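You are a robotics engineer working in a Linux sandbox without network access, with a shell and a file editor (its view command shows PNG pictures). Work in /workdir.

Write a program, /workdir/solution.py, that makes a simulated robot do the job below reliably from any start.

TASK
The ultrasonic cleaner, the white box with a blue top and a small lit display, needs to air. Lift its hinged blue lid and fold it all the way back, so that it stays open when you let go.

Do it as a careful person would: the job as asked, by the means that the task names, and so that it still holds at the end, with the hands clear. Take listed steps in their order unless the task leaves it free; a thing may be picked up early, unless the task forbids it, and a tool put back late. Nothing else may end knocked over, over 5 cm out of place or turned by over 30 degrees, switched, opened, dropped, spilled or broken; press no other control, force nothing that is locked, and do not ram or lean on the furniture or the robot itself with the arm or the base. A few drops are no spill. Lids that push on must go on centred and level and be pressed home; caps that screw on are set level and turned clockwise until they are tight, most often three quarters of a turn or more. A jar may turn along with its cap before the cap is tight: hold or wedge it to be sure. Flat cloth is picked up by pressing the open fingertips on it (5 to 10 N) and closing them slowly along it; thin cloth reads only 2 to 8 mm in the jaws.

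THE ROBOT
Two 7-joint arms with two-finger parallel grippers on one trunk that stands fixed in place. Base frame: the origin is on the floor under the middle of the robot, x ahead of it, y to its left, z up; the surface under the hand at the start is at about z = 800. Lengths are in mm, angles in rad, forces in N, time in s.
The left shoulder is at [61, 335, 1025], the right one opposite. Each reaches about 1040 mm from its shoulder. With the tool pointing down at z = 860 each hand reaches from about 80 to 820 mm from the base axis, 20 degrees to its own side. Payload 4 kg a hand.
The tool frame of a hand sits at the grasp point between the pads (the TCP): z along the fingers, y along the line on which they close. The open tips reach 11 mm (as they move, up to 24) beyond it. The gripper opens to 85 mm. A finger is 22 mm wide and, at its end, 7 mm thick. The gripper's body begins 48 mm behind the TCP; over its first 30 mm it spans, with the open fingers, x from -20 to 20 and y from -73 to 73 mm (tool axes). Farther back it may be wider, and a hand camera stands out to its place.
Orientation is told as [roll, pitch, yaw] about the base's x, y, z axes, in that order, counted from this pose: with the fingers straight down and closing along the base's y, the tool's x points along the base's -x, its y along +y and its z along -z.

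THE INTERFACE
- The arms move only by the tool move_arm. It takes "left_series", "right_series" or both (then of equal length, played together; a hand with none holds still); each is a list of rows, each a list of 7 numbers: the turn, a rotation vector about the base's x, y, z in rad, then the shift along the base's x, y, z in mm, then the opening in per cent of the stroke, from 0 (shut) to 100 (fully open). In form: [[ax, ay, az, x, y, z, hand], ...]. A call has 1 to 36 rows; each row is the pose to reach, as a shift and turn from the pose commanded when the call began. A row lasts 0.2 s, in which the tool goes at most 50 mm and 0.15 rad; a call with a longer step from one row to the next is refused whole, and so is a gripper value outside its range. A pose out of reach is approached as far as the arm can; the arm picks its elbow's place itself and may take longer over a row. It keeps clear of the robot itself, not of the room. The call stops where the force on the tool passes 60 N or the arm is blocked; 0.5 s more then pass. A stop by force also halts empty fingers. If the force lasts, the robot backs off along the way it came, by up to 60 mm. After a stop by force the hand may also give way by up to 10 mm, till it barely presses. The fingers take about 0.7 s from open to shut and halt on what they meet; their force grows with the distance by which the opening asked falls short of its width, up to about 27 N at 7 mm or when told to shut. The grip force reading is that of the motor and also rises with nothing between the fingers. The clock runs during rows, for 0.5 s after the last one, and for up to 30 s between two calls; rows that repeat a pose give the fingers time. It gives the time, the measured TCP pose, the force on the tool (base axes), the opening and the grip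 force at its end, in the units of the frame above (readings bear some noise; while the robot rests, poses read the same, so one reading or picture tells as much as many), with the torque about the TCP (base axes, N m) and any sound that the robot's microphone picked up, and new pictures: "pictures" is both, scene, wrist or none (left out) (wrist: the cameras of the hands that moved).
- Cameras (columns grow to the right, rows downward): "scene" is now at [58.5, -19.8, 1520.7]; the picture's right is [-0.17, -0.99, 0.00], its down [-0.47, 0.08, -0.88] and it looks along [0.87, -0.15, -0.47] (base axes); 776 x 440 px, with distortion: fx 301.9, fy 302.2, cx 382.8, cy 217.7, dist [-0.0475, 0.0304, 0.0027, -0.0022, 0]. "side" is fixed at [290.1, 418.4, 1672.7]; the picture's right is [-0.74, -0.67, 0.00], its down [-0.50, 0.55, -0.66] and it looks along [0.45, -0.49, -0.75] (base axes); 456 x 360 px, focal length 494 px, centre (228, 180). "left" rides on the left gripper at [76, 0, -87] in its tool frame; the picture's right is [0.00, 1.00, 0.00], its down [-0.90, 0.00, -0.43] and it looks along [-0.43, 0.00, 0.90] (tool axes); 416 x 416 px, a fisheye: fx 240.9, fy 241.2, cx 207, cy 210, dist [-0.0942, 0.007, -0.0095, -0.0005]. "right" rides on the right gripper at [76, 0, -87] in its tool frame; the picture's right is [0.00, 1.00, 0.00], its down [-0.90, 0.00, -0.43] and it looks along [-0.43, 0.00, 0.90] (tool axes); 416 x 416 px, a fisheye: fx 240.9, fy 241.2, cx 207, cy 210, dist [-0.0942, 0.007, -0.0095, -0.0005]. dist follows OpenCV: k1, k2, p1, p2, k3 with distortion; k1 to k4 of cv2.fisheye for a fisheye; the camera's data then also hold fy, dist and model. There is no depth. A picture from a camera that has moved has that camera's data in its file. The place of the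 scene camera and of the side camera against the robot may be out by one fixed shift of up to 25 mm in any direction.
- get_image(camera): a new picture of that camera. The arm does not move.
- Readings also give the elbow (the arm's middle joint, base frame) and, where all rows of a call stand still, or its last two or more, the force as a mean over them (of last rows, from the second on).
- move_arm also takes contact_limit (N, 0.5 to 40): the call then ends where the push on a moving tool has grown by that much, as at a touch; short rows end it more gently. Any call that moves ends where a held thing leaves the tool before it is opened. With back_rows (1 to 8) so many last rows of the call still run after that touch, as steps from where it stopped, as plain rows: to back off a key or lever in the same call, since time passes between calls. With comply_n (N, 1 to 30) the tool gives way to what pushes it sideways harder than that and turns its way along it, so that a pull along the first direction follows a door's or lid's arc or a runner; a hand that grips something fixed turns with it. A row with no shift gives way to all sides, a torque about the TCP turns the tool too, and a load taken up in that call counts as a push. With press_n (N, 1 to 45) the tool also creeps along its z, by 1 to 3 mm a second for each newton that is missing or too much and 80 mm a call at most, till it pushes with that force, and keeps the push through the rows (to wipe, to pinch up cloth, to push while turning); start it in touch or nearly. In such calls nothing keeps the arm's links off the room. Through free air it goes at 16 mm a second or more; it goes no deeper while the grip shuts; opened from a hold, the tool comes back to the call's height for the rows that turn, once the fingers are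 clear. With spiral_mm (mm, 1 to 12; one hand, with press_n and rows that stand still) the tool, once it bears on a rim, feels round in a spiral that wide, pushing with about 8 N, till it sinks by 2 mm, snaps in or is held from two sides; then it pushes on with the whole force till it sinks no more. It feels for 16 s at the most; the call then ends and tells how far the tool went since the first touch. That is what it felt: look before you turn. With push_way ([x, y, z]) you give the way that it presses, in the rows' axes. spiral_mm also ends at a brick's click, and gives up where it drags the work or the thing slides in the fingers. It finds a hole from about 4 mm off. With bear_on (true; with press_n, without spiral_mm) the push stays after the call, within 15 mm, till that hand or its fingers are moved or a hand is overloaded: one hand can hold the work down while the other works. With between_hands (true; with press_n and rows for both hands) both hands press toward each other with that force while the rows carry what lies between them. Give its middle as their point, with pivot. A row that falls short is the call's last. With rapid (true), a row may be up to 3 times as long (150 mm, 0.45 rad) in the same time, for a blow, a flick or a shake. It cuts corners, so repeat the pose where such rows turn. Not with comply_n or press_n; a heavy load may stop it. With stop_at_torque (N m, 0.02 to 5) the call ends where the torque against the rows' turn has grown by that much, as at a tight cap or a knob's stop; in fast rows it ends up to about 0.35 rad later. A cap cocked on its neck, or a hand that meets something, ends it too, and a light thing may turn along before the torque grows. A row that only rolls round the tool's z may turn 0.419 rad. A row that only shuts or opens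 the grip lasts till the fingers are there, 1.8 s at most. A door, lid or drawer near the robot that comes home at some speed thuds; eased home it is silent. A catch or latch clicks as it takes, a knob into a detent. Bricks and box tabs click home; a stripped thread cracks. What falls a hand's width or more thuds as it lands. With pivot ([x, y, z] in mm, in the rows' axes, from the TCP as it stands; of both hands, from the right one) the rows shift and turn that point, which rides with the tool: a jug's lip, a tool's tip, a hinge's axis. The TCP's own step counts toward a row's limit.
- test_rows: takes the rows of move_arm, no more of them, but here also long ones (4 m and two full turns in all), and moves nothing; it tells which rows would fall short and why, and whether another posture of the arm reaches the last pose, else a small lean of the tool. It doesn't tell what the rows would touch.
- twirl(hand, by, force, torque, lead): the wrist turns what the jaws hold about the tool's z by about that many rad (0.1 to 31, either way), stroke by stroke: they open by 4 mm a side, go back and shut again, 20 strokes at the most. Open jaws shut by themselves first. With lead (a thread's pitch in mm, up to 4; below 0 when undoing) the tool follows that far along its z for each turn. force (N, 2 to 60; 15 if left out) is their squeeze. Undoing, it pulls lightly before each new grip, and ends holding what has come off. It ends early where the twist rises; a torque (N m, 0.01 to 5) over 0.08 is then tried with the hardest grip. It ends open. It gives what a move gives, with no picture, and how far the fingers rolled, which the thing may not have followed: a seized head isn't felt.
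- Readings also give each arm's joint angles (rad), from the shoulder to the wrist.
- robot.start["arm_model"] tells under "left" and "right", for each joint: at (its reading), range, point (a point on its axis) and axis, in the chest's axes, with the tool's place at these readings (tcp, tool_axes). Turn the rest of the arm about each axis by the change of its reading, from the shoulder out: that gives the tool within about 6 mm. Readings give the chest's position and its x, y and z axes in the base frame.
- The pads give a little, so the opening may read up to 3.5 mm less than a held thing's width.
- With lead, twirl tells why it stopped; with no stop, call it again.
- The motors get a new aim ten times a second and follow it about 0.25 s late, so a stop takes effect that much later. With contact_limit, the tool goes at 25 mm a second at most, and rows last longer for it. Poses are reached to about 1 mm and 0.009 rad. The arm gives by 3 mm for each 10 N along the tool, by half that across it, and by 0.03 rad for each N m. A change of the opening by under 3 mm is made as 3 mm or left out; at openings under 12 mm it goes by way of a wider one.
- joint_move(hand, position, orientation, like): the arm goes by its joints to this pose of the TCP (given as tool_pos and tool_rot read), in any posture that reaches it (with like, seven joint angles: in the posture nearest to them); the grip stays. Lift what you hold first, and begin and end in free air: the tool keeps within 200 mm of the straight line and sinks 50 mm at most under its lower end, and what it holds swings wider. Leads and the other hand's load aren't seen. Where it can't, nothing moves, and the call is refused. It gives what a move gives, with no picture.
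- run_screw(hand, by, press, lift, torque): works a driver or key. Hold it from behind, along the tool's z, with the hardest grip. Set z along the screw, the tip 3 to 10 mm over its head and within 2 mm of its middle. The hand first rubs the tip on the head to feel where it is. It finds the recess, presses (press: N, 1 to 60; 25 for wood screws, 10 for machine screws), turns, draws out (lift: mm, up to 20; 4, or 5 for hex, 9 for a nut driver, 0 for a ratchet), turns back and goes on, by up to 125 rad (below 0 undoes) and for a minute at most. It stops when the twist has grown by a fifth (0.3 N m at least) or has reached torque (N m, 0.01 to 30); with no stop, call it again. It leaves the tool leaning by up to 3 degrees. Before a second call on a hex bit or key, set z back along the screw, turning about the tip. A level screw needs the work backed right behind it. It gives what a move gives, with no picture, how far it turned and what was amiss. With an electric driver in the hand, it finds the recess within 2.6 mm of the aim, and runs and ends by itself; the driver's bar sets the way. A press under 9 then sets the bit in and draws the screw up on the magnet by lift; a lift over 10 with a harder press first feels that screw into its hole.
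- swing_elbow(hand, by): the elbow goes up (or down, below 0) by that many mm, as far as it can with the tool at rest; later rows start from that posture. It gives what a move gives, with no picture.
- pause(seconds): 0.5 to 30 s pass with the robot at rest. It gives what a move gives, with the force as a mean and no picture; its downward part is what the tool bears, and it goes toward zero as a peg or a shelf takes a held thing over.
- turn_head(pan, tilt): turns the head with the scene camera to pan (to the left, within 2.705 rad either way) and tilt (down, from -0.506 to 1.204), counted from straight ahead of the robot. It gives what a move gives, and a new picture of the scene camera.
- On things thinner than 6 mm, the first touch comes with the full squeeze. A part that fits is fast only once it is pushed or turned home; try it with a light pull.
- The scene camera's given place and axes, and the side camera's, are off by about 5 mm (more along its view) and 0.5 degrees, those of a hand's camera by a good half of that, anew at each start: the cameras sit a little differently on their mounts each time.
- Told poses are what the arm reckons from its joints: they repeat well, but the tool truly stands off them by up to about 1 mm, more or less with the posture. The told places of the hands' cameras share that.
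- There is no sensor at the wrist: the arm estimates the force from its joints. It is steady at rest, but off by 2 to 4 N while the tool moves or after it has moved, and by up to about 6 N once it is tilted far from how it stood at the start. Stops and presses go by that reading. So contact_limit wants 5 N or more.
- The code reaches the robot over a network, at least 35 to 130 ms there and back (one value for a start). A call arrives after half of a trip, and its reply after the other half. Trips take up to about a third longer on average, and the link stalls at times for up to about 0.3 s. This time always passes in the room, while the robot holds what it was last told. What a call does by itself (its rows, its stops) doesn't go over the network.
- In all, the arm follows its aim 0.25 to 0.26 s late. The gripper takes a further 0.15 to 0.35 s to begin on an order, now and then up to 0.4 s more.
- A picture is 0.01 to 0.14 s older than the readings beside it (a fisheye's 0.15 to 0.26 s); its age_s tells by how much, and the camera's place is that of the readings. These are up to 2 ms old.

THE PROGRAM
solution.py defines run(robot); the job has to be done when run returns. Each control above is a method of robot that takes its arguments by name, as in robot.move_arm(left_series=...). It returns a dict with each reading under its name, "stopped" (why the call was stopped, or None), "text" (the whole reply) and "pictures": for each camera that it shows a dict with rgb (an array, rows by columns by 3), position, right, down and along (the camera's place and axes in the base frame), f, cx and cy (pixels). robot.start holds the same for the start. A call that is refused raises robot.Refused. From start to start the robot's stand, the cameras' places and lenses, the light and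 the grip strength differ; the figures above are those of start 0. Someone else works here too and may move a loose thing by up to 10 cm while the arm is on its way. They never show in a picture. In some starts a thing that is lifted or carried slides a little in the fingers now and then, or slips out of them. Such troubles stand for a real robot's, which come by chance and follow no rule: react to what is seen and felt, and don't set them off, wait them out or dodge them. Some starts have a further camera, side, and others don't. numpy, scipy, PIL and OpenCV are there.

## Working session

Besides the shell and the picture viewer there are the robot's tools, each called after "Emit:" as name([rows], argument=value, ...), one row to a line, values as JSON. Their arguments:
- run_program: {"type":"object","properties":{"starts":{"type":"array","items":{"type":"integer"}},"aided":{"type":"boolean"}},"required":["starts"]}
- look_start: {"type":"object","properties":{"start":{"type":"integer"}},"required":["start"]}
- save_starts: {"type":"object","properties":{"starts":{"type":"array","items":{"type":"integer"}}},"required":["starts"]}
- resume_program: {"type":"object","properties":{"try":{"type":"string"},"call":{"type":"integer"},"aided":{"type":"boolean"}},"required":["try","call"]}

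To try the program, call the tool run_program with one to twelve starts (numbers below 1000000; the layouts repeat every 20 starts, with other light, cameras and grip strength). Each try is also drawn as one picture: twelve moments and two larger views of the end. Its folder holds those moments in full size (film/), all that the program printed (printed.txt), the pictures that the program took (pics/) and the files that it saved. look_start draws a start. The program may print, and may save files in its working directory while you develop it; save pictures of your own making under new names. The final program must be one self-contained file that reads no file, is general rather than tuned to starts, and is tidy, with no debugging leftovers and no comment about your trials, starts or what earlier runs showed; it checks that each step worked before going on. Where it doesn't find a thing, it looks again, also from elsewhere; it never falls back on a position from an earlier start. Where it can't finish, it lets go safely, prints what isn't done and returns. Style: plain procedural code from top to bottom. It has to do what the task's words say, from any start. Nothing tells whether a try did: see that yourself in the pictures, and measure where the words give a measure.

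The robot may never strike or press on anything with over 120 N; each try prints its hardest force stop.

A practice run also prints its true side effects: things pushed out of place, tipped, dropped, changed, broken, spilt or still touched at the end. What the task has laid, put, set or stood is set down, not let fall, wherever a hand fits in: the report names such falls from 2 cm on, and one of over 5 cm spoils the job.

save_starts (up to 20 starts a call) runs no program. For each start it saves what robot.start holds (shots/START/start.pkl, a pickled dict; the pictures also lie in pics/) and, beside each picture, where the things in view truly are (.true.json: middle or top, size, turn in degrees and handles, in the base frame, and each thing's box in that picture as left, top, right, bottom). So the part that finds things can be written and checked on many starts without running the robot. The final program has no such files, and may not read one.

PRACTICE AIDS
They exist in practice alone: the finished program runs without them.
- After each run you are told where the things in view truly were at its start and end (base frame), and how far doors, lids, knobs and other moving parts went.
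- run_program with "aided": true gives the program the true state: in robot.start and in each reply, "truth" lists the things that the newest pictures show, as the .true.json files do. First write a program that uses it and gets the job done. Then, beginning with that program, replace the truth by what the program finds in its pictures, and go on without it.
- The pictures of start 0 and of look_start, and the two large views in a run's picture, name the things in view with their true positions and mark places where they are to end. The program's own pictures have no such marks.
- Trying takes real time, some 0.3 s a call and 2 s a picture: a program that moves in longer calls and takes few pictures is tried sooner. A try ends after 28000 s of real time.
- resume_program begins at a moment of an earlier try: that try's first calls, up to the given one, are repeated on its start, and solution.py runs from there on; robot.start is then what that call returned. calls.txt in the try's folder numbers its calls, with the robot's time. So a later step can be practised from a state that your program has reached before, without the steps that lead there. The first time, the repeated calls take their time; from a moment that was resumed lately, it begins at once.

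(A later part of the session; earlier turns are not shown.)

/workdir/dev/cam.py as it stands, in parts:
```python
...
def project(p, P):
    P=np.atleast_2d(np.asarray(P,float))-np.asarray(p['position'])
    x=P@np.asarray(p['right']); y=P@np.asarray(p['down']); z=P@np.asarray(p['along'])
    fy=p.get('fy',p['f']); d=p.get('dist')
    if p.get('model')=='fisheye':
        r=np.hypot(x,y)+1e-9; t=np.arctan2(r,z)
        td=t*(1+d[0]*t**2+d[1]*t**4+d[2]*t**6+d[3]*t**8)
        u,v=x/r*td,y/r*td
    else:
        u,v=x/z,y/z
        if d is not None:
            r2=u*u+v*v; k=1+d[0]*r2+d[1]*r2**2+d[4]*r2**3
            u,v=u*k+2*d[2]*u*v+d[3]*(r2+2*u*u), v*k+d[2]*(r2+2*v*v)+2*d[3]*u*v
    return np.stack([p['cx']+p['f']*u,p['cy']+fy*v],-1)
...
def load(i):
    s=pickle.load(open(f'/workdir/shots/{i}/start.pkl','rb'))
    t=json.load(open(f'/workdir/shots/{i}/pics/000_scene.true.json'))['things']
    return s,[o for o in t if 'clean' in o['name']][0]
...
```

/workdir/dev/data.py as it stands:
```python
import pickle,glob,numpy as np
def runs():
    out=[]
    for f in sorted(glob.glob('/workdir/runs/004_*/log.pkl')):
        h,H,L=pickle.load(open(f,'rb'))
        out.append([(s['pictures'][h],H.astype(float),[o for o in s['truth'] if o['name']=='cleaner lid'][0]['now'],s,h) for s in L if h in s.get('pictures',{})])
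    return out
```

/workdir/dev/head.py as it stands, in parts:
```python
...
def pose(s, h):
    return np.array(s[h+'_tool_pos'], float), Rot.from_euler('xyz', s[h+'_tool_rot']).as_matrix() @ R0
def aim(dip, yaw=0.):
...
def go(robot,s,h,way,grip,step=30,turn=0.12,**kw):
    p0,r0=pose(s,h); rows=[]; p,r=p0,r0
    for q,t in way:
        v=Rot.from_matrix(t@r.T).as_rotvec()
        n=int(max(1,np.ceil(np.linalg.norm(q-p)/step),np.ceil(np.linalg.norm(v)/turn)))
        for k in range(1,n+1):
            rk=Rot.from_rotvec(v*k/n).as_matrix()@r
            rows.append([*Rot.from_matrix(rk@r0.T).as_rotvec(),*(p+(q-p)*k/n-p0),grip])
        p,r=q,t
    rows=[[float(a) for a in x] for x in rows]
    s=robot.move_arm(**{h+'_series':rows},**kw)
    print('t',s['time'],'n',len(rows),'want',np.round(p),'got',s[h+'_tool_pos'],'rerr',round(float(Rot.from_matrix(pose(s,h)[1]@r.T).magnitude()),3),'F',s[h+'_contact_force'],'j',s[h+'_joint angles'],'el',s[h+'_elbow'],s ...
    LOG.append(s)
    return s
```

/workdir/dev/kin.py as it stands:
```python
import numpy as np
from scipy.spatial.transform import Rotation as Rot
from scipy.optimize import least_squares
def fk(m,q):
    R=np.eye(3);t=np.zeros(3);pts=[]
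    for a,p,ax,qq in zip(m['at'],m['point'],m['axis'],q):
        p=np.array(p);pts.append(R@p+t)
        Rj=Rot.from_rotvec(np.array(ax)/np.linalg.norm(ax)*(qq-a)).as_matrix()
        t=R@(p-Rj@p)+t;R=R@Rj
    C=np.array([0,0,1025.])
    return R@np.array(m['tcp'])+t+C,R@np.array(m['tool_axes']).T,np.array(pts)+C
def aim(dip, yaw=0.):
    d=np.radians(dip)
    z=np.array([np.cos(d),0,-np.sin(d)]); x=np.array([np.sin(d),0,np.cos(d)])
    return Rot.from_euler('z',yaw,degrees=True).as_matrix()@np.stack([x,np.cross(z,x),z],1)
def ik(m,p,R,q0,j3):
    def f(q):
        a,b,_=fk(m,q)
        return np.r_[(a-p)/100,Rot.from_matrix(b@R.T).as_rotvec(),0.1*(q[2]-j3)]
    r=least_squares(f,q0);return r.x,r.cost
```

View /workdir/dev/w.png

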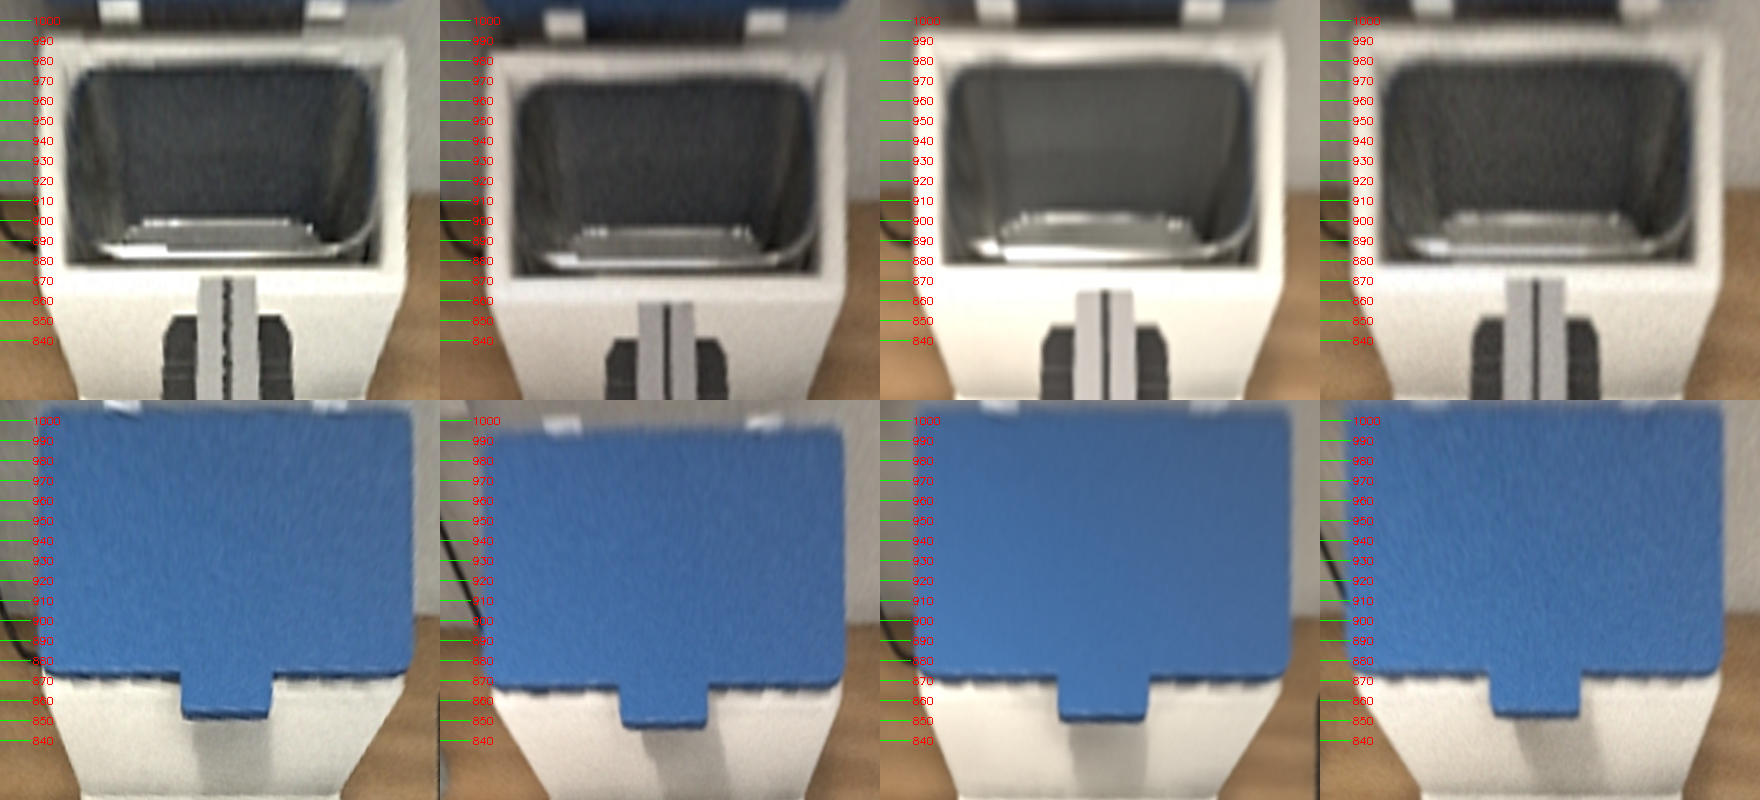

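```bash
cd /workdir; cat > solution.py <<'E'
"""Open the ultrasonic cleaner's hinged blue lid and fold it all the way back.

The shut fingers slide under the lid's tab and push the lid up along its arc. The hand
ends level and low on the lid, which keeps it clear of anything that hangs above.

A lid is given as [x, y, z, yaw, angle]: the middle of its hinge in the base frame, the
box's turn about the vertical and how far it is open. Lengths are in mm, angles in degrees.
"""
import itertools

import cv2
import numpy as np
from scipy.optimize import least_squares
from scipy.spatial.transform import Rotation

X, Y, Z, YAW, ANGLE = range(5)

# The cleaner. Its lid is two slabs, each given by its front and back (from the hinge),
# its width, its thickness and the cut of its corners.
PLATE = (-128, -4, 178, 3.5, 5)
TAB = (-148, -118, 43, 5, 3)
BENCH_Z = 800
HINGE_HEIGHT = 115
SHUT_BELOW = 6
STANDS_FROM = 75
FOLDED_BACK_FROM = 97

# The robot. FINGERTIP is the camera-side edge of the shut fingers' end, in the tool frame.
FINGERS_DOWN = np.diag([-1.0, 1.0, -1.0])
FINGERTIP = np.array([11.0, 0.0, 24.0])
SIDE = {"left": 1, "right": -1}
SHOULDER_X, SHOULDER_Y = 61, 335
ELBOW_UP = [0.2, 0.45, -0.6, 1.7, -1.6, -0.8, 1.4]
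PARKED_Y = 260

# The fingertip's way round the hinge: at each angle, its radius and the tool's dip.
ARC_ANGLES = [-7, 12, 40, 55, 70, 100]
ARC_RADII = [139, 136, 112, 96, 80, 70]
ARC_DIPS = [27, 27, 9, 0, 0, 0]
UNDER_TAB, LIFTED, UPRIGHT = -7, 12, 86

GUARD_N = 8
STOP_N = 2.5
MIN_MATCH = 0.8
ATTEMPTS = 4


# ---------------------------------------------------------------- seeing

def pixel_rays(picture, pixels):
    """Unit rays in the base frame through the given (column, row) pixels."""
    lens = np.array([[picture["f"], 0, picture["cx"]],
                     [0, picture.get("fy", picture["f"]), picture["cy"]], [0, 0, 1.0]])
    fisheye = picture.get("model") == "fisheye"
    undistort = cv2.fisheye.undistortPoints if fisheye else cv2.undistortPoints
    flat = undistort(np.array(pixels, float).reshape(-1, 1, 2), lens,
                     np.array(picture.get("dist", np.zeros(5)), float)).reshape(-1, 2)
    rays = flat @ np.array([picture["right"], picture["down"]]) + picture["along"]
    return rays / np.linalg.norm(rays, axis=1, keepdims=True)


def clear_of_fingers(picture, pixels):
    """Which pixels the shut fingers cannot hide; all of them unless it is a hand's fisheye."""
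    if picture.get("model") != "fisheye":
        return np.ones(len(pixels), bool)
    across, down = ((pixels - [picture["cx"], picture["cy"]]) / picture["f"]).T
    return down < np.where(abs(across) < 0.14, 0.05, 0.24)


def blue_patches(picture):
    """Masks of the largest blue patches, highlights and shadows on them included."""
    red, _, blue = cv2.split(cv2.GaussianBlur(picture["rgb"].astype(np.float32), (0, 0), 0.8))
    mask = ((blue - red) / (blue + red + 10) > 0.11).astype(np.uint8)
    outlines, _ = cv2.findContours(mask, cv2.RETR_EXTERNAL, cv2.CHAIN_APPROX_NONE)
    largest = sorted(outlines, key=cv2.contourArea, reverse=True)[:5]
    return [cv2.drawContours(np.zeros_like(mask), [outline], 0, 1, cv2.FILLED)
            for outline in largest if cv2.contourArea(outline) > 250]


def edge_rays(picture, patch):
    """Rays through the rim of a patch, where it is not cut by the fingers or the frame."""
    across = np.argwhere(patch[:, 1:] != patch[:, :-1])[:, ::-1] + [0.5, 0]
    down = np.argwhere(patch[1:] != patch[:-1])[:, ::-1] + [0, 0.5]
    pixels = np.vstack([across, down])
    pixels = pixels[clear_of_fingers(picture, pixels)]
    return pixel_rays(picture, pixels) if len(pixels) > 40 else None


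def pixel_grid(picture):
    """Every second pixel that is clear of the fingers: rows, columns and rays."""
    height, width = picture["rgb"].shape[:2]
    pixels = np.mgrid[0:width:2, 0:height:2].reshape(2, -1).T
    pixels = pixels[clear_of_fingers(picture, pixels)]
    return pixels[:, 1], pixels[:, 0], pixel_rays(picture, pixels)


def lid_points(lid, points):
    """Base-frame places of points that are fixed to the lid."""
    turn = Rotation.from_euler("yz", [lid[ANGLE], lid[YAW]], degrees=True)
    return turn.apply(points) + lid[:3]


def outline_gap(picture, lid, rays):
    """By how many pixels each ray misses the lid's silhouette; negative inside it."""
    gaps = []
    for front, back, width, thickness, cut in (PLATE, TAB):
        half = [(front, width / 2 - cut), (front + cut, width / 2),
                (back - cut, width / 2), (back, width / 2 - cut)]
        corners = [(x, side * y, z) for x, y in half for side in (-1, 1) for z in (0, thickness)]
        sights = lid_points(lid, corners) - picture["position"]
        depth = np.maximum(sights @ picture["along"], 1)[:, None]
        flat = sights @ np.array([picture["right"], picture["down"]]).T / depth
        hull = sights[cv2.convexHull(flat.astype(np.float32), returnPoints=False).ravel()]
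        normals = np.cross(hull, np.roll(hull, -1, axis=0))
        normals /= np.linalg.norm(normals, axis=1, keepdims=True) + 1e-9
        normals *= -np.sign(normals @ hull.mean(axis=0))[:, None]
        gaps.append((rays @ normals.T).max(axis=1))
    return picture["f"] * np.minimum(*gaps)


def match(picture, grid, patch, lid):
    """Overlap, from 0 to 1, between a blue patch and the lid's silhouette."""
    rows, columns, rays = grid
    blue = patch[rows, columns] > 0
    inside = outline_gap(picture, lid, rays) < 0
    return (blue & inside).sum() / max((blue | inside).sum(), 1)


def fit_outline(picture, edge, guess, free):
    """Adjust the free entries of a guessed lid until its silhouette runs along the edge."""
    def varied(change):
        lid = guess.copy()
        lid[free] += change
        return lid

    fit = least_squares(lambda change: outline_gap(picture, varied(change), edge),
                        np.ones(len(free)), loss="soft_l1", max_nfev=40)
    return varied(fit.x)


def locate_lid(picture, near):
    """The lid in a picture, or None. Only a near view can tell its height and angle."""
    grid = pixel_grid(picture)
    best_match, best = MIN_MATCH, None
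    for patch in blue_patches(picture):
        edge = edge_rays(picture, patch)
        if edge is None:
            continue
        sight = edge.mean(axis=0)
        if sight[2] > -0.05:
            continue
        for yaw, angle in itertools.product((0, -35, 35), (0, 95)):
            lid = np.array([0, 0, BENCH_Z + HINGE_HEIGHT, yaw, angle], float)
            middle = lid_points(lid, [(PLATE[0] + PLATE[1]) / 2, 0, 0])
            reach = (middle[2] - picture["position"][2]) / sight[2]
            lid[:3] += picture["position"] + reach * sight - middle
            lid = fit_outline(picture, edge, lid, [X, Y, Z, YAW, ANGLE] if near else [X, Y, YAW])
            if near and abs(lid[ANGLE]) < SHUT_BELOW:
                lid[ANGLE] = 0
                lid = fit_outline(picture, edge, lid, [X, Y, Z, YAW])
            plausible = (abs(lid[Z] - BENCH_Z - HINGE_HEIGHT) < 50 and abs(lid[YAW]) < 60
                         and 0 <= lid[ANGLE] < 130)
            overlap = match(picture, grid, patch, lid) if plausible else 0
            if overlap > best_match:
                best_match, best = overlap, lid
    return best


def lid_angle(picture, lid):
    """How far the lid stands open about its known hinge; None if it is not seen there."""
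    grid = pixel_grid(picture)
    best_match, best = MIN_MATCH, None
    for patch, angle in itertools.product(blue_patches(picture)[:2], range(0, 111)):
        overlap = match(picture, grid, patch, np.append(lid[:ANGLE], angle))
        if overlap > best_match:
            best_match, best = overlap, angle
    return best


def hand_picture(robot, hand):
    return robot.get_image(camera=hand)["pictures"][hand]


# ---------------------------------------------------------------- moving

def tool_pose(reading, hand):
    """The TCP's place and the tool's axes (as columns) in a reading."""
    turn = Rotation.from_euler("xyz", reading[hand + "_tool_rot"]).as_matrix()
    return np.array(reading[hand + "_tool_pos"], float), turn @ FINGERS_DOWN


def move(robot, hand, poses, guarded=True):
    """Take the hand through the poses with its fingers shut; tell whether it got there.

    A guarded move is slow and ends at the first firm touch.
    """
    start, start_axes = tool_pose(robot.pause(seconds=0.5), hand)
    place, axes = start, start_axes
    way = []
    for goal, goal_axes in poses:
        turn = Rotation.from_matrix(goal_axes @ axes.T).as_rotvec()
        count = int(max(np.linalg.norm(goal - place) / 25, np.linalg.norm(turn) / 0.1)) + 1
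        way += [(place + share * (goal - place), Rotation.from_rotvec(share * turn).as_matrix() @ axes)
                for share in np.linspace(0, 1, count + 1)[1:]]
        place, axes = goal, goal_axes
    way += [way[-1]] * 2
    options = {"contact_limit": GUARD_N} if guarded else {}
    for first in range(0, len(way), 36):
        rows = [[*Rotation.from_matrix(a @ start_axes.T).as_rotvec().tolist(), *(p - start).tolist(), 0]
                for p, a in way[first:first + 36]]
        reading = robot.move_arm(**{hand + "_series": rows}, **options)
        if reading["stopped"]:
            print("The", hand, "hand was stopped:", reading["stopped"])
            return False
        start, start_axes = tool_pose(reading, hand)
    return np.linalg.norm(start - place) < 6


def park(robot, hand):
    """Shift a hand out to its own side, away from the view and from the other arm."""
    place, axes = tool_pose(robot.pause(seconds=0.5), hand)
    if SIDE[hand] * place[1] < PARKED_Y:
        place[1] = SIDE[hand] * PARKED_Y
        move(robot, hand, [(place, axes)], guarded=False)


def pointing(hand, lid, dip):
    """Tool axes with the camera on top and the fingers dipped toward the lid.

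    The heading lies halfway between square to the box and the line from the shoulder,
    which leaves the arm some reach in hand.
    """
    bearing = np.degrees(np.arctan2(lid[Y] - SIDE[hand] * SHOULDER_Y, lid[X] - SHOULDER_X))
    heading = (lid[YAW] + bearing) / 2
    return Rotation.from_euler("yz", [90 + dip, heading], degrees=True).as_matrix() @ np.diag([-1, -1, 1])


def arc_pose(hand, lid, angle, back=0):
    """The pose with the fingertip under a lid open by this angle, or so far back from it."""
    axes = pointing(hand, lid, np.interp(angle, ARC_ANGLES, ARC_DIPS))
    radius = np.interp(angle, ARC_ANGLES, ARC_RADII)
    tip = lid_points(np.append(lid[:ANGLE], angle), [-radius, 0, 0])
    return tip - axes @ (FINGERTIP + [0, 0, back]), axes


def arc(hand, lid, first, last):
    """The poses along the lid's arc after the first angle, up to the last."""
    count = int(abs(last - first) / 4) + 1
    return [arc_pose(hand, lid, angle) for angle in np.linspace(first, last, count + 1)[1:]]


def view_pose(hand, lid, back=300, aside=0, up=110):
    """A pose well clear of the cleaner from which the hand sees the lid, shut or open."""
    return lid_points(np.append(lid[:ANGLE], 0), [-back, aside, up]), pointing(hand, lid, 25)


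# ---------------------------------------------------------------- the steps

def find_cleaner(robot):
    """A rough place of the lid from the head's camera; None if it is nowhere to be seen."""
    lid = locate_lid(robot.start["pictures"]["scene"], near=False)
    if lid is not None:
        return lid
    for hand in SIDE:
        park(robot, hand)
    for tilt, pan in itertools.product((0.55, 0.85), (0.0, 0.5, -0.5)):
        lid = locate_lid(robot.turn_head(pan=pan, tilt=tilt)["pictures"]["scene"], near=False)
        if lid is not None:
            return lid
    return None


def bring_hand(robot, hand, lid):
    """Turn the hand to face the cleaner, high above the bench and with the elbow up."""
    for back, up in ((350, 190), (420, 240), (350, 280)):
        place, axes = view_pose(hand, lid, back=back, up=up)
        orientation = Rotation.from_matrix(axes @ FINGERS_DOWN).as_euler("xyz")
        try:
            reading = robot.joint_move(hand=hand, position=place.tolist(),
                                       orientation=orientation.tolist(), like=ELBOW_UP)
        except robot.Refused:
            continue
        if np.linalg.norm(tool_pose(reading, hand)[0] - place) < 20:
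            return True
    return False


def survey(robot, hand, lid):
    """Stand back and measure the lid with the hand's camera, from other places if need be."""
    for back, aside, up in ((300, 0, 110), (380, 0, 170), (350, 110, 150), (350, -110, 150)):
        move(robot, hand, [view_pose(hand, lid, back, aside, up)], guarded=False)
        seen = locate_lid(hand_picture(robot, hand), near=True)
        if seen is not None:
            return seen
    return None


def line_up(robot, hand, lid):
    """Point the fingers under the tab from close by. Gives the lid as seen there, or None."""
    for _ in range(3):
        if not move(robot, hand, [arc_pose(hand, lid, UNDER_TAB, back=60)]):
            return None
        seen = locate_lid(hand_picture(robot, hand), near=True)
        if seen is None:
            return None
        shift = np.linalg.norm(arc_pose(hand, seen, UNDER_TAB)[0] - arc_pose(hand, lid, UNDER_TAB)[0])
        if shift < 8:
            return seen
        lid = seen
        move(robot, hand, [arc_pose(hand, lid, UNDER_TAB, back=140)])
    return None


def swing_up(robot, hand, lid):
    """Slide under the tab and push the lid nearly upright, seeing that it comes along.

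    Gives the angle reached; or None, after the lid has been let down along the same way.
    """
    stages = [([arc_pose(hand, lid, UNDER_TAB, back=60), arc_pose(hand, lid, UNDER_TAB)], 0),
              (arc(hand, lid, UNDER_TAB, LIFTED), LIFTED - 6),
              (arc(hand, lid, LIFTED, UPRIGHT), STANDS_FROM)]
    way = []
    for poses, least_angle in stages:
        way += poses
        angle = lid_angle(hand_picture(robot, hand), lid) if move(robot, hand, poses) else None
        if angle is None or angle < least_angle:
            place, _ = tool_pose(robot.pause(seconds=0.5), hand)
            reached = int(np.argmin([np.linalg.norm(goal - place) for goal, _ in way]))
            move(robot, hand, way[:max(reached, 1)][::-1])
            return None
    return angle


def ease_to_stop(robot, hand, angle):
    """Push the lid on from this angle, a millimetre (about a degree) at a time, to its stop.

    The box is light and would tip at a few newtons more, so the force is read at rest.
    """
    forward = tool_pose(robot.pause(seconds=0.5), hand)[1][:, 2]
    pushes = []
    for _ in range(int(FOLDED_BACK_FROM + 12 - angle)):
        reading = robot.move_arm(**{hand + "_series": [[0, 0, 0, *forward.tolist(), 0]] * 3})
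        pushes.append(-forward @ reading[hand + "_contact_force"])
        if reading["stopped"] or (len(pushes) > 4 and min(pushes[-2:]) > np.median(pushes[:-2]) + STOP_N):
            return


def draw_back(robot, hand):
    """Take the fingers straight back, off the lid."""
    place, axes = tool_pose(robot.pause(seconds=0.5), hand)
    move(robot, hand, [(place - back * axes[:, 2], axes) for back in (3, 8, 20, 150)], guarded=False)


def run(robot):
    lid = find_cleaner(robot)
    if lid is None:
        print("Not done: the cleaner was not found, so its lid is not opened.")
        return

    hand, other = ("left", "right") if lid[Y] > 0 else ("right", "left")
    park(robot, other)
    if not bring_hand(robot, hand, lid):
        print("Not done: the hand cannot get in front of the cleaner, so its lid is not opened.")
        return

    lid = survey(robot, hand, lid)
    for _ in range(ATTEMPTS):
        if lid is None:
            break

        # Get the fingertips against a nearly upright lid.
        angle = None
        if lid[ANGLE] < STANDS_FROM:
            seen = line_up(robot, hand, lid)
            if seen is not None:
                lid = seen
                angle = swing_up(robot, hand, lid)
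        else:
            entry = min(lid[ANGLE], UPRIGHT)
            if move(robot, hand, [arc_pose(hand, lid, entry, back=150), arc_pose(hand, lid, entry)]):
                angle = entry

        # Fold it back to its stop, let go and see from a distance that it stays there.
        if angle is not None:
            ease_to_stop(robot, hand, angle)
        draw_back(robot, hand)
        lid = survey(robot, hand, lid)
        if lid is not None and lid[ANGLE] >= FOLDED_BACK_FROM:
            print(f"Done: the lid stays open at {lid[ANGLE]:.0f} degrees and the hands are clear.")
            return

    if lid is None:
        print("Not done: the hand's camera does not find the lid, so it is not known to be open.")
    else:
        print(f"Not done: the lid stands at {lid[ANGLE]:.0f} degrees and is not folded all the way back.")
E
cd dev; cat > ev.py <<'E'
import sys; sys.path.insert(0,'/workdir')
import solution as S, time
from cam import *
from data import runs
from kin import aim
np.set_printoptions(precision=1,suppress=True,linewidth=200)
l=np.array([996,335,915,0,0.]); print(np.abs(S.pointing('left',l,27)-aim(27)).max())
for i in range(20):
    s,t=load(i); t0=time.time()
    p=s['pictures']['scene']; lid=S.locate_lid(p,False); dt=time.time()-t0
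    g=S.pixel_grid(p)
    ms=[round(S.match(p,g,pa,lid),2) for pa in S.blue_patches(p)] if lid is not None else None
    print(i,None if lid is None else lid-np.r_[t['pivot'],0,0],ms,round(dt,2))
for r in runs():
    ref=None
    for k,(p,H,a,s,h) in enumerate(r):
        t0=time.time(); out=''
        if k in (0,1,2,7,8):
            lid=S.locate_lid(p,True); true=np.r_[H,0,a]
            if k==2: ref=lid
            out=(lid-true,S.lid_points(lid,[-140,0,0])-S.lid_points(true,[-140,0,0]),round(S.match(p,S.pixel_grid(p),S.blue_patches(p)[0],lid),2)) if lid is not None else None
        an=S.lid_angle(p,ref) if k>2 else None
        print(k,a,out,an,round(S.match(p,S.pixel_grid(p),S.blue_patches(p)[0],np.append(ref[:4],an)),2) if an is not None else '',round(time.time()-t0,2))
E
python3 ev.py
```

```text
0.0
0 [40.9 12.2  0.  -0.2  0. ] [np.float64(0.88), np.float64(0.0), np.float64(0.0)] 0.47
1 [34.8 -0.4  0.   0.3  0. ] [np.float64(0.94), np.float64(0.0), np.float64(0.0)] 0.45
2 [14.  -1.2  0.   0.9  0. ] [np.float64(0.0), np.float64(0.95), np.float64(0.0), np.float64(0.0)] 0.6
3 [23.4 11.8  0.   0.7  0. ] [np.float64(0.0), np.float64(0.92), np.float64(0.0), np.float64(0.0)] 0.65
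4 [ 50.6 -12.5   0.   -0.3   0. ] [np.float64(0.88), np.float64(0.0), np.float64(0.0)] 0.46
5 [43.  15.7  0.  -0.3  0. ] [np.float64(0.88), np.float64(0.0), np.float64(0.0)] 0.45
6 [ -84.8 -996.9    0.     6.6    0. ] [np.float64(0.92), np.float64(0.0), np.float64(0.0), np.float64(0.0)] 0.64
7 [22.9 -1.4  0.   0.6  0. ] [np.float64(0.96), np.float64(0.0)] 0.33
8 [54.5 10.8  0.  -0.   0. ] [np.float64(0.9), np.float64(0.0), np.float64(0.0)] 0.48
9 [-10.8   1.5   0.    0.4   0. ] [np.float64(0.97), np.float64(0.0), np.float64(0.0)] 0.45
10 [45.5 -6.1  0.  -0.5  0. ] [np.float64(0.91), np.float64(0.0), np.float64(0.0)] 0.49
11 [29.9  6.8  0.  -0.4  0. ] [np.float64(0.92), np.float64(0.0), np.float64(0.0)] 0.4
12 [ 34.  -18.2   0.   -0.5   0. ] [np.float64(0.96)] 0.13
13 [28.  20.6  0.   1.2  0. ] [np.float64(0.0), np.float64(0.93), np.float64(0.0)] 0.43
14 [38.   3.3  0.   0.7  0. ] [np.float64(0.91), np.float64(0.0), np.float64(0.0)] 0.41
15 [ 25.6 -14.8   0.   -0.1   0. ] [np.float64(0.93)] 0.13
16 [68.1 14.1  0.  -0.   0. ] [np.float64(0.9), np.float64(0.0)] 0.26
17 [40.  13.2  0.  -0.2  0. ] [np.float64(0.92), np.float64(0.0), np.float64(0.0)] 0.42
18 [ 25.2 -13.2   0.   -0.2   0. ] [np.float64(0.0), np.float64(0.94), np.float64(0.0), np.float64(0.0)] 0.62
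19 [27.6 10.3  0.  -0.7  0. ] [np.float64(0.0), np.float64(0.89), np.float64(0.0), np.float64(0.0)] 0.65
0 -0.0 (array([-2.3, -0.5,  4.2, -0. ,  0. ]), array([-2.3, -0.4,  4.2]), np.float64(0.99)) None  0.16
1 -0.0 (array([-2.1, -1.4,  2.3,  0. ,  0. ]), array([-2.1, -1.4,  2.3]), np.float64(0.99)) None  0.2
2 -0.0 (array([-1.3, -1.5,  2. ,  0. ,  0. ]), array([-1.3, -1.6,  2. ]), np.float64(0.99)) None  0.35
3 -0.0  0 0.99 0.36
4 11.9  11 0.95 0.36
5 88.6  89 0.99 0.36
6 99.9  100 0.99 0.36
7 99.9 (array([-2.6, -1.2,  2.4,  0.3,  0.2]), array([-2.1, -1.1,  2.4]), np.float64(1.0)) 100 0.99 0.65
8 99.9 (array([-4.8, -1.1,  3. ,  0.7,  0.7]), array([-3. , -0.8,  2.7]), np.float64(0.99)) 100 0.98 0.53
0 -0.0 (array([-1.1,  6.1,  6.3,  0.3,  0. ]), array([-1.1,  5.3,  6.3]), np.float64(0.99)) None  0.14
1 -0.0 (array([-1.6,  5. ,  4.8,  0.2,  0. ]), array([-1.6,  4.4,  4.8]), np.float64(0.99)) None  0.2
2 -0.0 (array([-1.5,  3.8,  4.7,  0.2,  0. ]), array([-1.5,  3.4,  4.7]), np.float64(0.98)) None  0.36
3 -0.0  0 0.99 0.35
4 12.0  12 0.95 0.35
5 88.9  88 0.98 0.36
6 100.0  99 0.98 0.35
7 100.0 (array([-3. ,  4.4,  4. ,  0.5,  0.3]), array([-2.3,  4.7,  3.9]), np.float64(0.99)) 101 0.98 0.62
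8 100.0 (array([ 0.3,  6.3,  2.6, -0.8, -2.1]), array([-4.7,  6. ,  3.4]), np.float64(0.96)) 103 0.95 0.54
0 -0.0 (array([-1.6, -0.9, -1.6,  0.4,  0. ]), array([-1.6, -1.9, -1.6]), np.float64(0.99)) None  0.15
1 -0.0 (array([-1.3, -1.3, -2.8,  0.3,  0. ]), array([-1.3, -2.1, -2.8]), np.float64(0.99)) None  0.2
2 -0.0 (array([-1. , -1.5, -2.5,  0.2,  0. ]), array([-1. , -2.1, -2.5]), np.float64(0.99)) None  0.37
3 -0.0  0 0.99 0.34
4 12.0  12 0.96 0.35
5 88.6  89 0.98 0.36
6 99.9  100 0.98 0.35
7 99.9 (array([ 0.2, -2.3, -2.6,  0.8, -0.3]), array([-0.6, -2. , -2.5]), np.float64(0.99)) 100 0.99 0.59
8 99.9 (array([ 0.2, -2. , -4. ,  0.4, -1.6]), array([-3.6, -1.8, -3.4]), np.float64(0.97)) 100 0.97 0.51
0 -0.0 (array([-1.7,  0.1,  5.3, -0.2,  0. ]), array([-1.7,  0.5,  5.3]), np.float64(0.99)) None  0.15
1 -0.0 (array([-3.6,  0. ,  2.6, -0.1,  0. ]), array([-3.6,  0.2,  2.6]), np.float64(0.99)) None  0.2
2 -0.0 (array([-2.7,  0.6,  2.6, -0.2,  0. ]), array([-2.7,  1.1,  2.6]), np.float64(0.99)) None  0.21
3 -0.0  0 0.97 0.35
4 12.4  11 0.94 0.35
5 88.5  88 0.96 0.35
6 99.7  100 0.97 0.35
7 99.7 (array([-2.3,  0.3,  1.2, -0.2, -0.7]), array([-4. ,  0.2,  1.4]), np.float64(0.99)) 99 0.98 0.6
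8 99.7 (array([-0.3,  0.6,  1.8, -0.9, -1.7]), array([-4.5,  0.3,  2.5]), np.float64(0.96)) 99 0.96 0.53
0 -0.0 (array([ 2.8,  4.5,  0.7, -0.1,  0. ]), array([2.8, 4.8, 0.7]), np.float64(0.99)) None  0.15
1 -0.0 (array([ 3.1,  3.3, -1. ,  0.1,  0. ]), array([ 3.1,  3. , -1. ]), np.float64(0.99)) None  0.21
2 -0.0 (array([ 3.4,  2.8, -1.5,  0.1,  0. ]), array([ 3.4,  2.6, -1.5]), np.float64(0.99)) None  0.38
3 -0.0  0 0.98 0.36
4 12.3  12 0.95 0.36
5 88.8  89 0.97 0.36
6 99.8  99 0.97 0.35
7 99.8 (array([ 4. ,  3.1,  0.2,  0.3, -0.3]), array([3.4, 3.2, 0.3]), np.float64(0.99)) 98 0.98 0.6
8 99.8 (array([ 5.8,  4.9, -1.4, -0.4, -2.5]), array([-0.2,  4.8, -0.5]), np.float64(0.95)) 101 0.95 0.54
0 -0.0 (array([-0. ,  2. ,  5. ,  0.1,  0. ]), array([-0. ,  1.9,  5. ]), np.float64(0.99)) None  0.15
1 -0.0 (array([-2.1,  1.6,  3.1,  0. ,  0. ]), array([-2.1,  1.5,  3.1]), np.float64(0.98)) None  0.21
2 -0.0 (array([-1.8,  1.4,  2.6,  0.1,  0. ]), array([-1.8,  1.2,  2.6]), np.float64(0.99)) None  0.2
3 -0.0  0 0.98 0.36
4 12.4  12 0.95 0.35
5 89.0  89 0.96 0.37
6 99.8  101 0.99 0.35
7 99.8 (array([-0.6,  0.9,  2.3,  0.2, -0.2]), array([-1.1,  1. ,  2.4]), np.float64(0.99)) 100 0.99 0.63
8 99.8 (array([ 1.3,  2.2,  1.8, -0.5, -1.9]), array([-3.2,  2.1,  2.5]), np.float64(0.96)) 101 0.96 0.54
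0 -0.0 (array([-4.6, -0.4,  5.1,  0.4,  0. ]), array([-4.6, -1.4,  5.1]), np.float64(0.99)) None  0.15
1 -0.0 (array([-6.3, -0.1,  3.9,  0.2,  0. ]), array([-6.3, -0.7,  3.9]), np.float64(0.99)) None  0.2
2 -0.0 (array([-6.3, -0.3,  3.7,  0.3,  0. ]), array([-6.3, -0.9,  3.7]), np.float64(0.99)) None  0.37
3 -0.0  0 0.98 0.35
4 12.1  12 0.96 0.36
5 88.5  88 0.95 0.36
6 99.8  101 0.97 0.35
7 99.8 (array([-7.5, -0.8,  1.3,  0.8,  0.2]), array([-6.9, -0.5,  1.2]), np.float64(0.99)) 101 0.97 0.65
8 99.8 (array([-6.2, -0.4,  0.9,  0.2,  0.2]), array([-5.7, -0.3,  0.8]), np.float64(0.96)) 103 0.95 0.52
0 -0.0 (array([-2.8, -1.6, -1.9, -0.1,  0. ]), array([-2.8, -1.4, -1.9]), np.float64(0.99)) None  0.15
1 -0.0 (array([-2.4, -1.1, -3.3, -0.2,  0. ]), array([-2.4, -0.7, -3.3]), np.float64(0.99)) None  0.21
2 -0.0 (array([-1.7, -1.4, -3.3, -0.1,  0. ]), array([-1.7, -1.2, -3.3]), np.float64(0.99)) None  0.21
3 -0.0  0 0.99 0.35
4 12.1  12 0.95 0.35
5 89.1  90 0.98 0.35
6 99.9  100 0.98 0.34
7 99.9 (array([-0.3, -1.7, -2.2,  0. , -0.3]), array([-0.9, -1.7, -2.1]), np.float64(0.99)) 100 0.98 0.59
8 99.9 (array([-2.9, -1.4, -2.3,  0.3, -0.3]), array([-3.7, -1.3, -2.2]), np.float64(0.99)) 98 0.98 0.52
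```

```bash
cd /workdir/dev; cat > ev2.py <<'E'
import sys; sys.path.insert(0,'/workdir')
import solution as S, time
from cam import *
from kin import *
np.set_printoptions(precision=2,suppress=True,linewidth=200)
for i in range(20):
    s,t=load(i); p=s['pictures']['scene']; out=[]
    for pa in S.blue_patches(p):
        c=np.median(p['rgb'][pa>0],0); out.append((int(pa.sum()),round(float(c[1]/c[2]),2)))
    b=t['box']; w=np.median(p['rgb'][b[3]+2:b[3]+10,b[0]+8:b[2]-8].reshape(-1,3),0)
    h='left' if t['pivot'][1]>0 else 'right'; m=s['arm_model'][h]
    P,R=S.view_pose(h,np.r_[np.array(t['pivot'])+[40,0,0],0,0],back=350,up=190)
    q,_=ik(m,P,R,np.array(S.ELBOW_UP),-0.6)
    path=np.array([fk(m,np.array(m['at'])+k*(q-m['at']))[0] for k in np.linspace(0,1,30)])
    print(i,out,'wall',w,'path',path.min(0).round(),path.max(0).round(),q)
s,t=load(6); p=s['pictures']['scene']; im=p['rgb'][:,:,::-1].copy()
for pa in S.blue_patches(p): cv2.drawContours(im,cv2.findContours(pa,0,1)[0],-1,(0,255,255),1)
cv2.imwrite('w.png',im)
E
python3 ev2.py
```

```text
0 [(1240, 0.7), (829, 0.98), (408, 0.54)] wall [193.5 183.  166.5] path [ 349. -127. 1105.] [ 686.  141. 1190.] [ 0.18  0.47 -0.6   1.76 -1.27 -0.67  1.21]
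1 [(1076, 0.7), (631, 0.98), (305, 0.55)] wall [197.  187.  168.5] path [ 409. -210. 1105.] [ 686.   62. 1182.] [ 0.07  0.42 -0.6   1.83 -1.21 -0.61  1.14]
2 [(2178, 0.95), (1357, 0.68), (797, 0.52), (480, 0.61)] wall [173.5 168.  157. ] path [ 381.  -76. 1105.] [ 686.  257. 1173.] [ 0.07  0.42 -0.6   1.83 -1.21 -0.61  1.14]
3 [(1868, 0.96), (1632, 0.68), (802, 0.53), (322, 0.61)] wall [176. 170. 158.] path [ 331. -127. 1105.] [ 686.  179. 1225.] [ 0.18  0.47 -0.6   1.76 -1.27 -0.67  1.2 ]
4 [(1018, 0.68), (750, 0.96), (362, 0.55)] wall [183. 178. 165.] path [ 339. -163. 1105.] [ 686.   89. 1188.] [ 0.07  0.42 -0.6   1.83 -1.21 -0.61  1.14]
5 [(1854, 0.68), (1417, 0.96), (600, 0.54)] wall [160.5 158.  146. ] path [ 416.  -58. 1105.] [ 687.  197. 1173.] [ 0.07  0.42 -0.6   1.83 -1.21 -0.61  1.14]
6 [(1910, 0.96), (1540, 0.68), (872, 0.53), (293, 0.59)] wall [166. 165. 152.] path [ 422. -106. 1105.] [ 687.  183. 1191.] [ 0.18  0.47 -0.6   1.76 -1.27 -0.67  1.2 ]
7 [(1472, 0.69), (697, 0.57)] wall [210.  200.5 182. ] path [ 341. -158. 1105.] [ 686.   93. 1191.] [ 0.07  0.42 -0.6   1.83 -1.21 -0.61  1.14]
8 [(1688, 0.7), (1276, 0.96), (573, 0.56)] wall [177.  171.  154.5] path [ 416.  -57. 1105.] [ 687.  197. 1171.] [ 0.07  0.42 -0.6   1.83 -1.21 -0.61  1.14]
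9 [(2063, 0.68), (1214, 0.95), (556, 0.54)] wall [177.5 168.  158. ] path [ 320. -129. 1105.] [ 686.  196. 1208.] [ 0.18  0.47 -0.6   1.76 -1.27 -0.67  1.2 ]
10 [(1741, 0.71), (849, 1.01), (440, 0.57)] wall [204.  184.5 163. ] path [ 326. -188. 1105.] [ 686.   84. 1212.] [ 0.07  0.42 -0.6   1.83 -1.21 -0.61  1.14]
11 [(1009, 0.7), (642, 1.0), (328, 0.56)] wall [162. 149. 132.] path [ 391.  -22. 1105.] [ 687.  242. 1168.] [ 0.07  0.42 -0.6   1.83 -1.21 -0.61  1.14]
12 [(1808, 0.71)] wall [185. 167. 147.] path [ 420.  -98. 1105.] [ 688.  185. 1182.] [ 0.18  0.47 -0.6   1.76 -1.27 -0.67  1.21]
13 [(1354, 0.97), (916, 0.7), (697, 0.54)] wall [182. 170. 153.] path [ 325. -190. 1105.] [ 686.   85. 1228.] [ 0.07  0.42 -0.6   1.83 -1.21 -0.61  1.14]
14 [(1484, 0.7), (516, 0.56), (375, 0.52)] wall [197.  187.  168.5] path [ 326.  -80. 1105.] [ 686.  186. 1204.] [ 0.07  0.42 -0.6   1.83 -1.21 -0.61  1.14]
15 [(1474, 0.69)] wall [182.  168.5 152. ] path [ 421.  -69. 1105.] [ 687.  184. 1174.] [ 0.07  0.42 -0.6   1.83 -1.21 -0.61  1.14]
16 [(1052, 0.7), (354, 0.5)] wall [175. 158. 139.] path [ 406.  -43. 1105.] [ 687.  215. 1172.] [ 0.07  0.42 -0.6   1.83 -1.2  -0.61  1.14]
17 [(1392, 0.69), (1130, 0.95), (506, 0.55)] wall [180.  172.5 159. ] path [ 418.  -65. 1105.] [ 687.  192. 1175.] [ 0.07  0.42 -0.6   1.83 -1.21 -0.61  1.14]
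18 [(1986, 0.94), (1495, 0.68), (828, 0.52), (333, 0.64)] wall [208. 202. 188.] path [ 392.  -22. 1105.] [ 687.  240. 1171.] [ 0.07  0.42 -0.6   1.83 -1.21 -0.61  1.14]
19 [(1973, 0.96), (1414, 0.68), (783, 0.5), (348, 0.64)] wall [173. 167. 153.] path [ 334.  -86. 1105.] [ 686.  172. 1196.] [ 0.08  0.42 -0.6   1.83 -1.21 -0.61  1.14]
```

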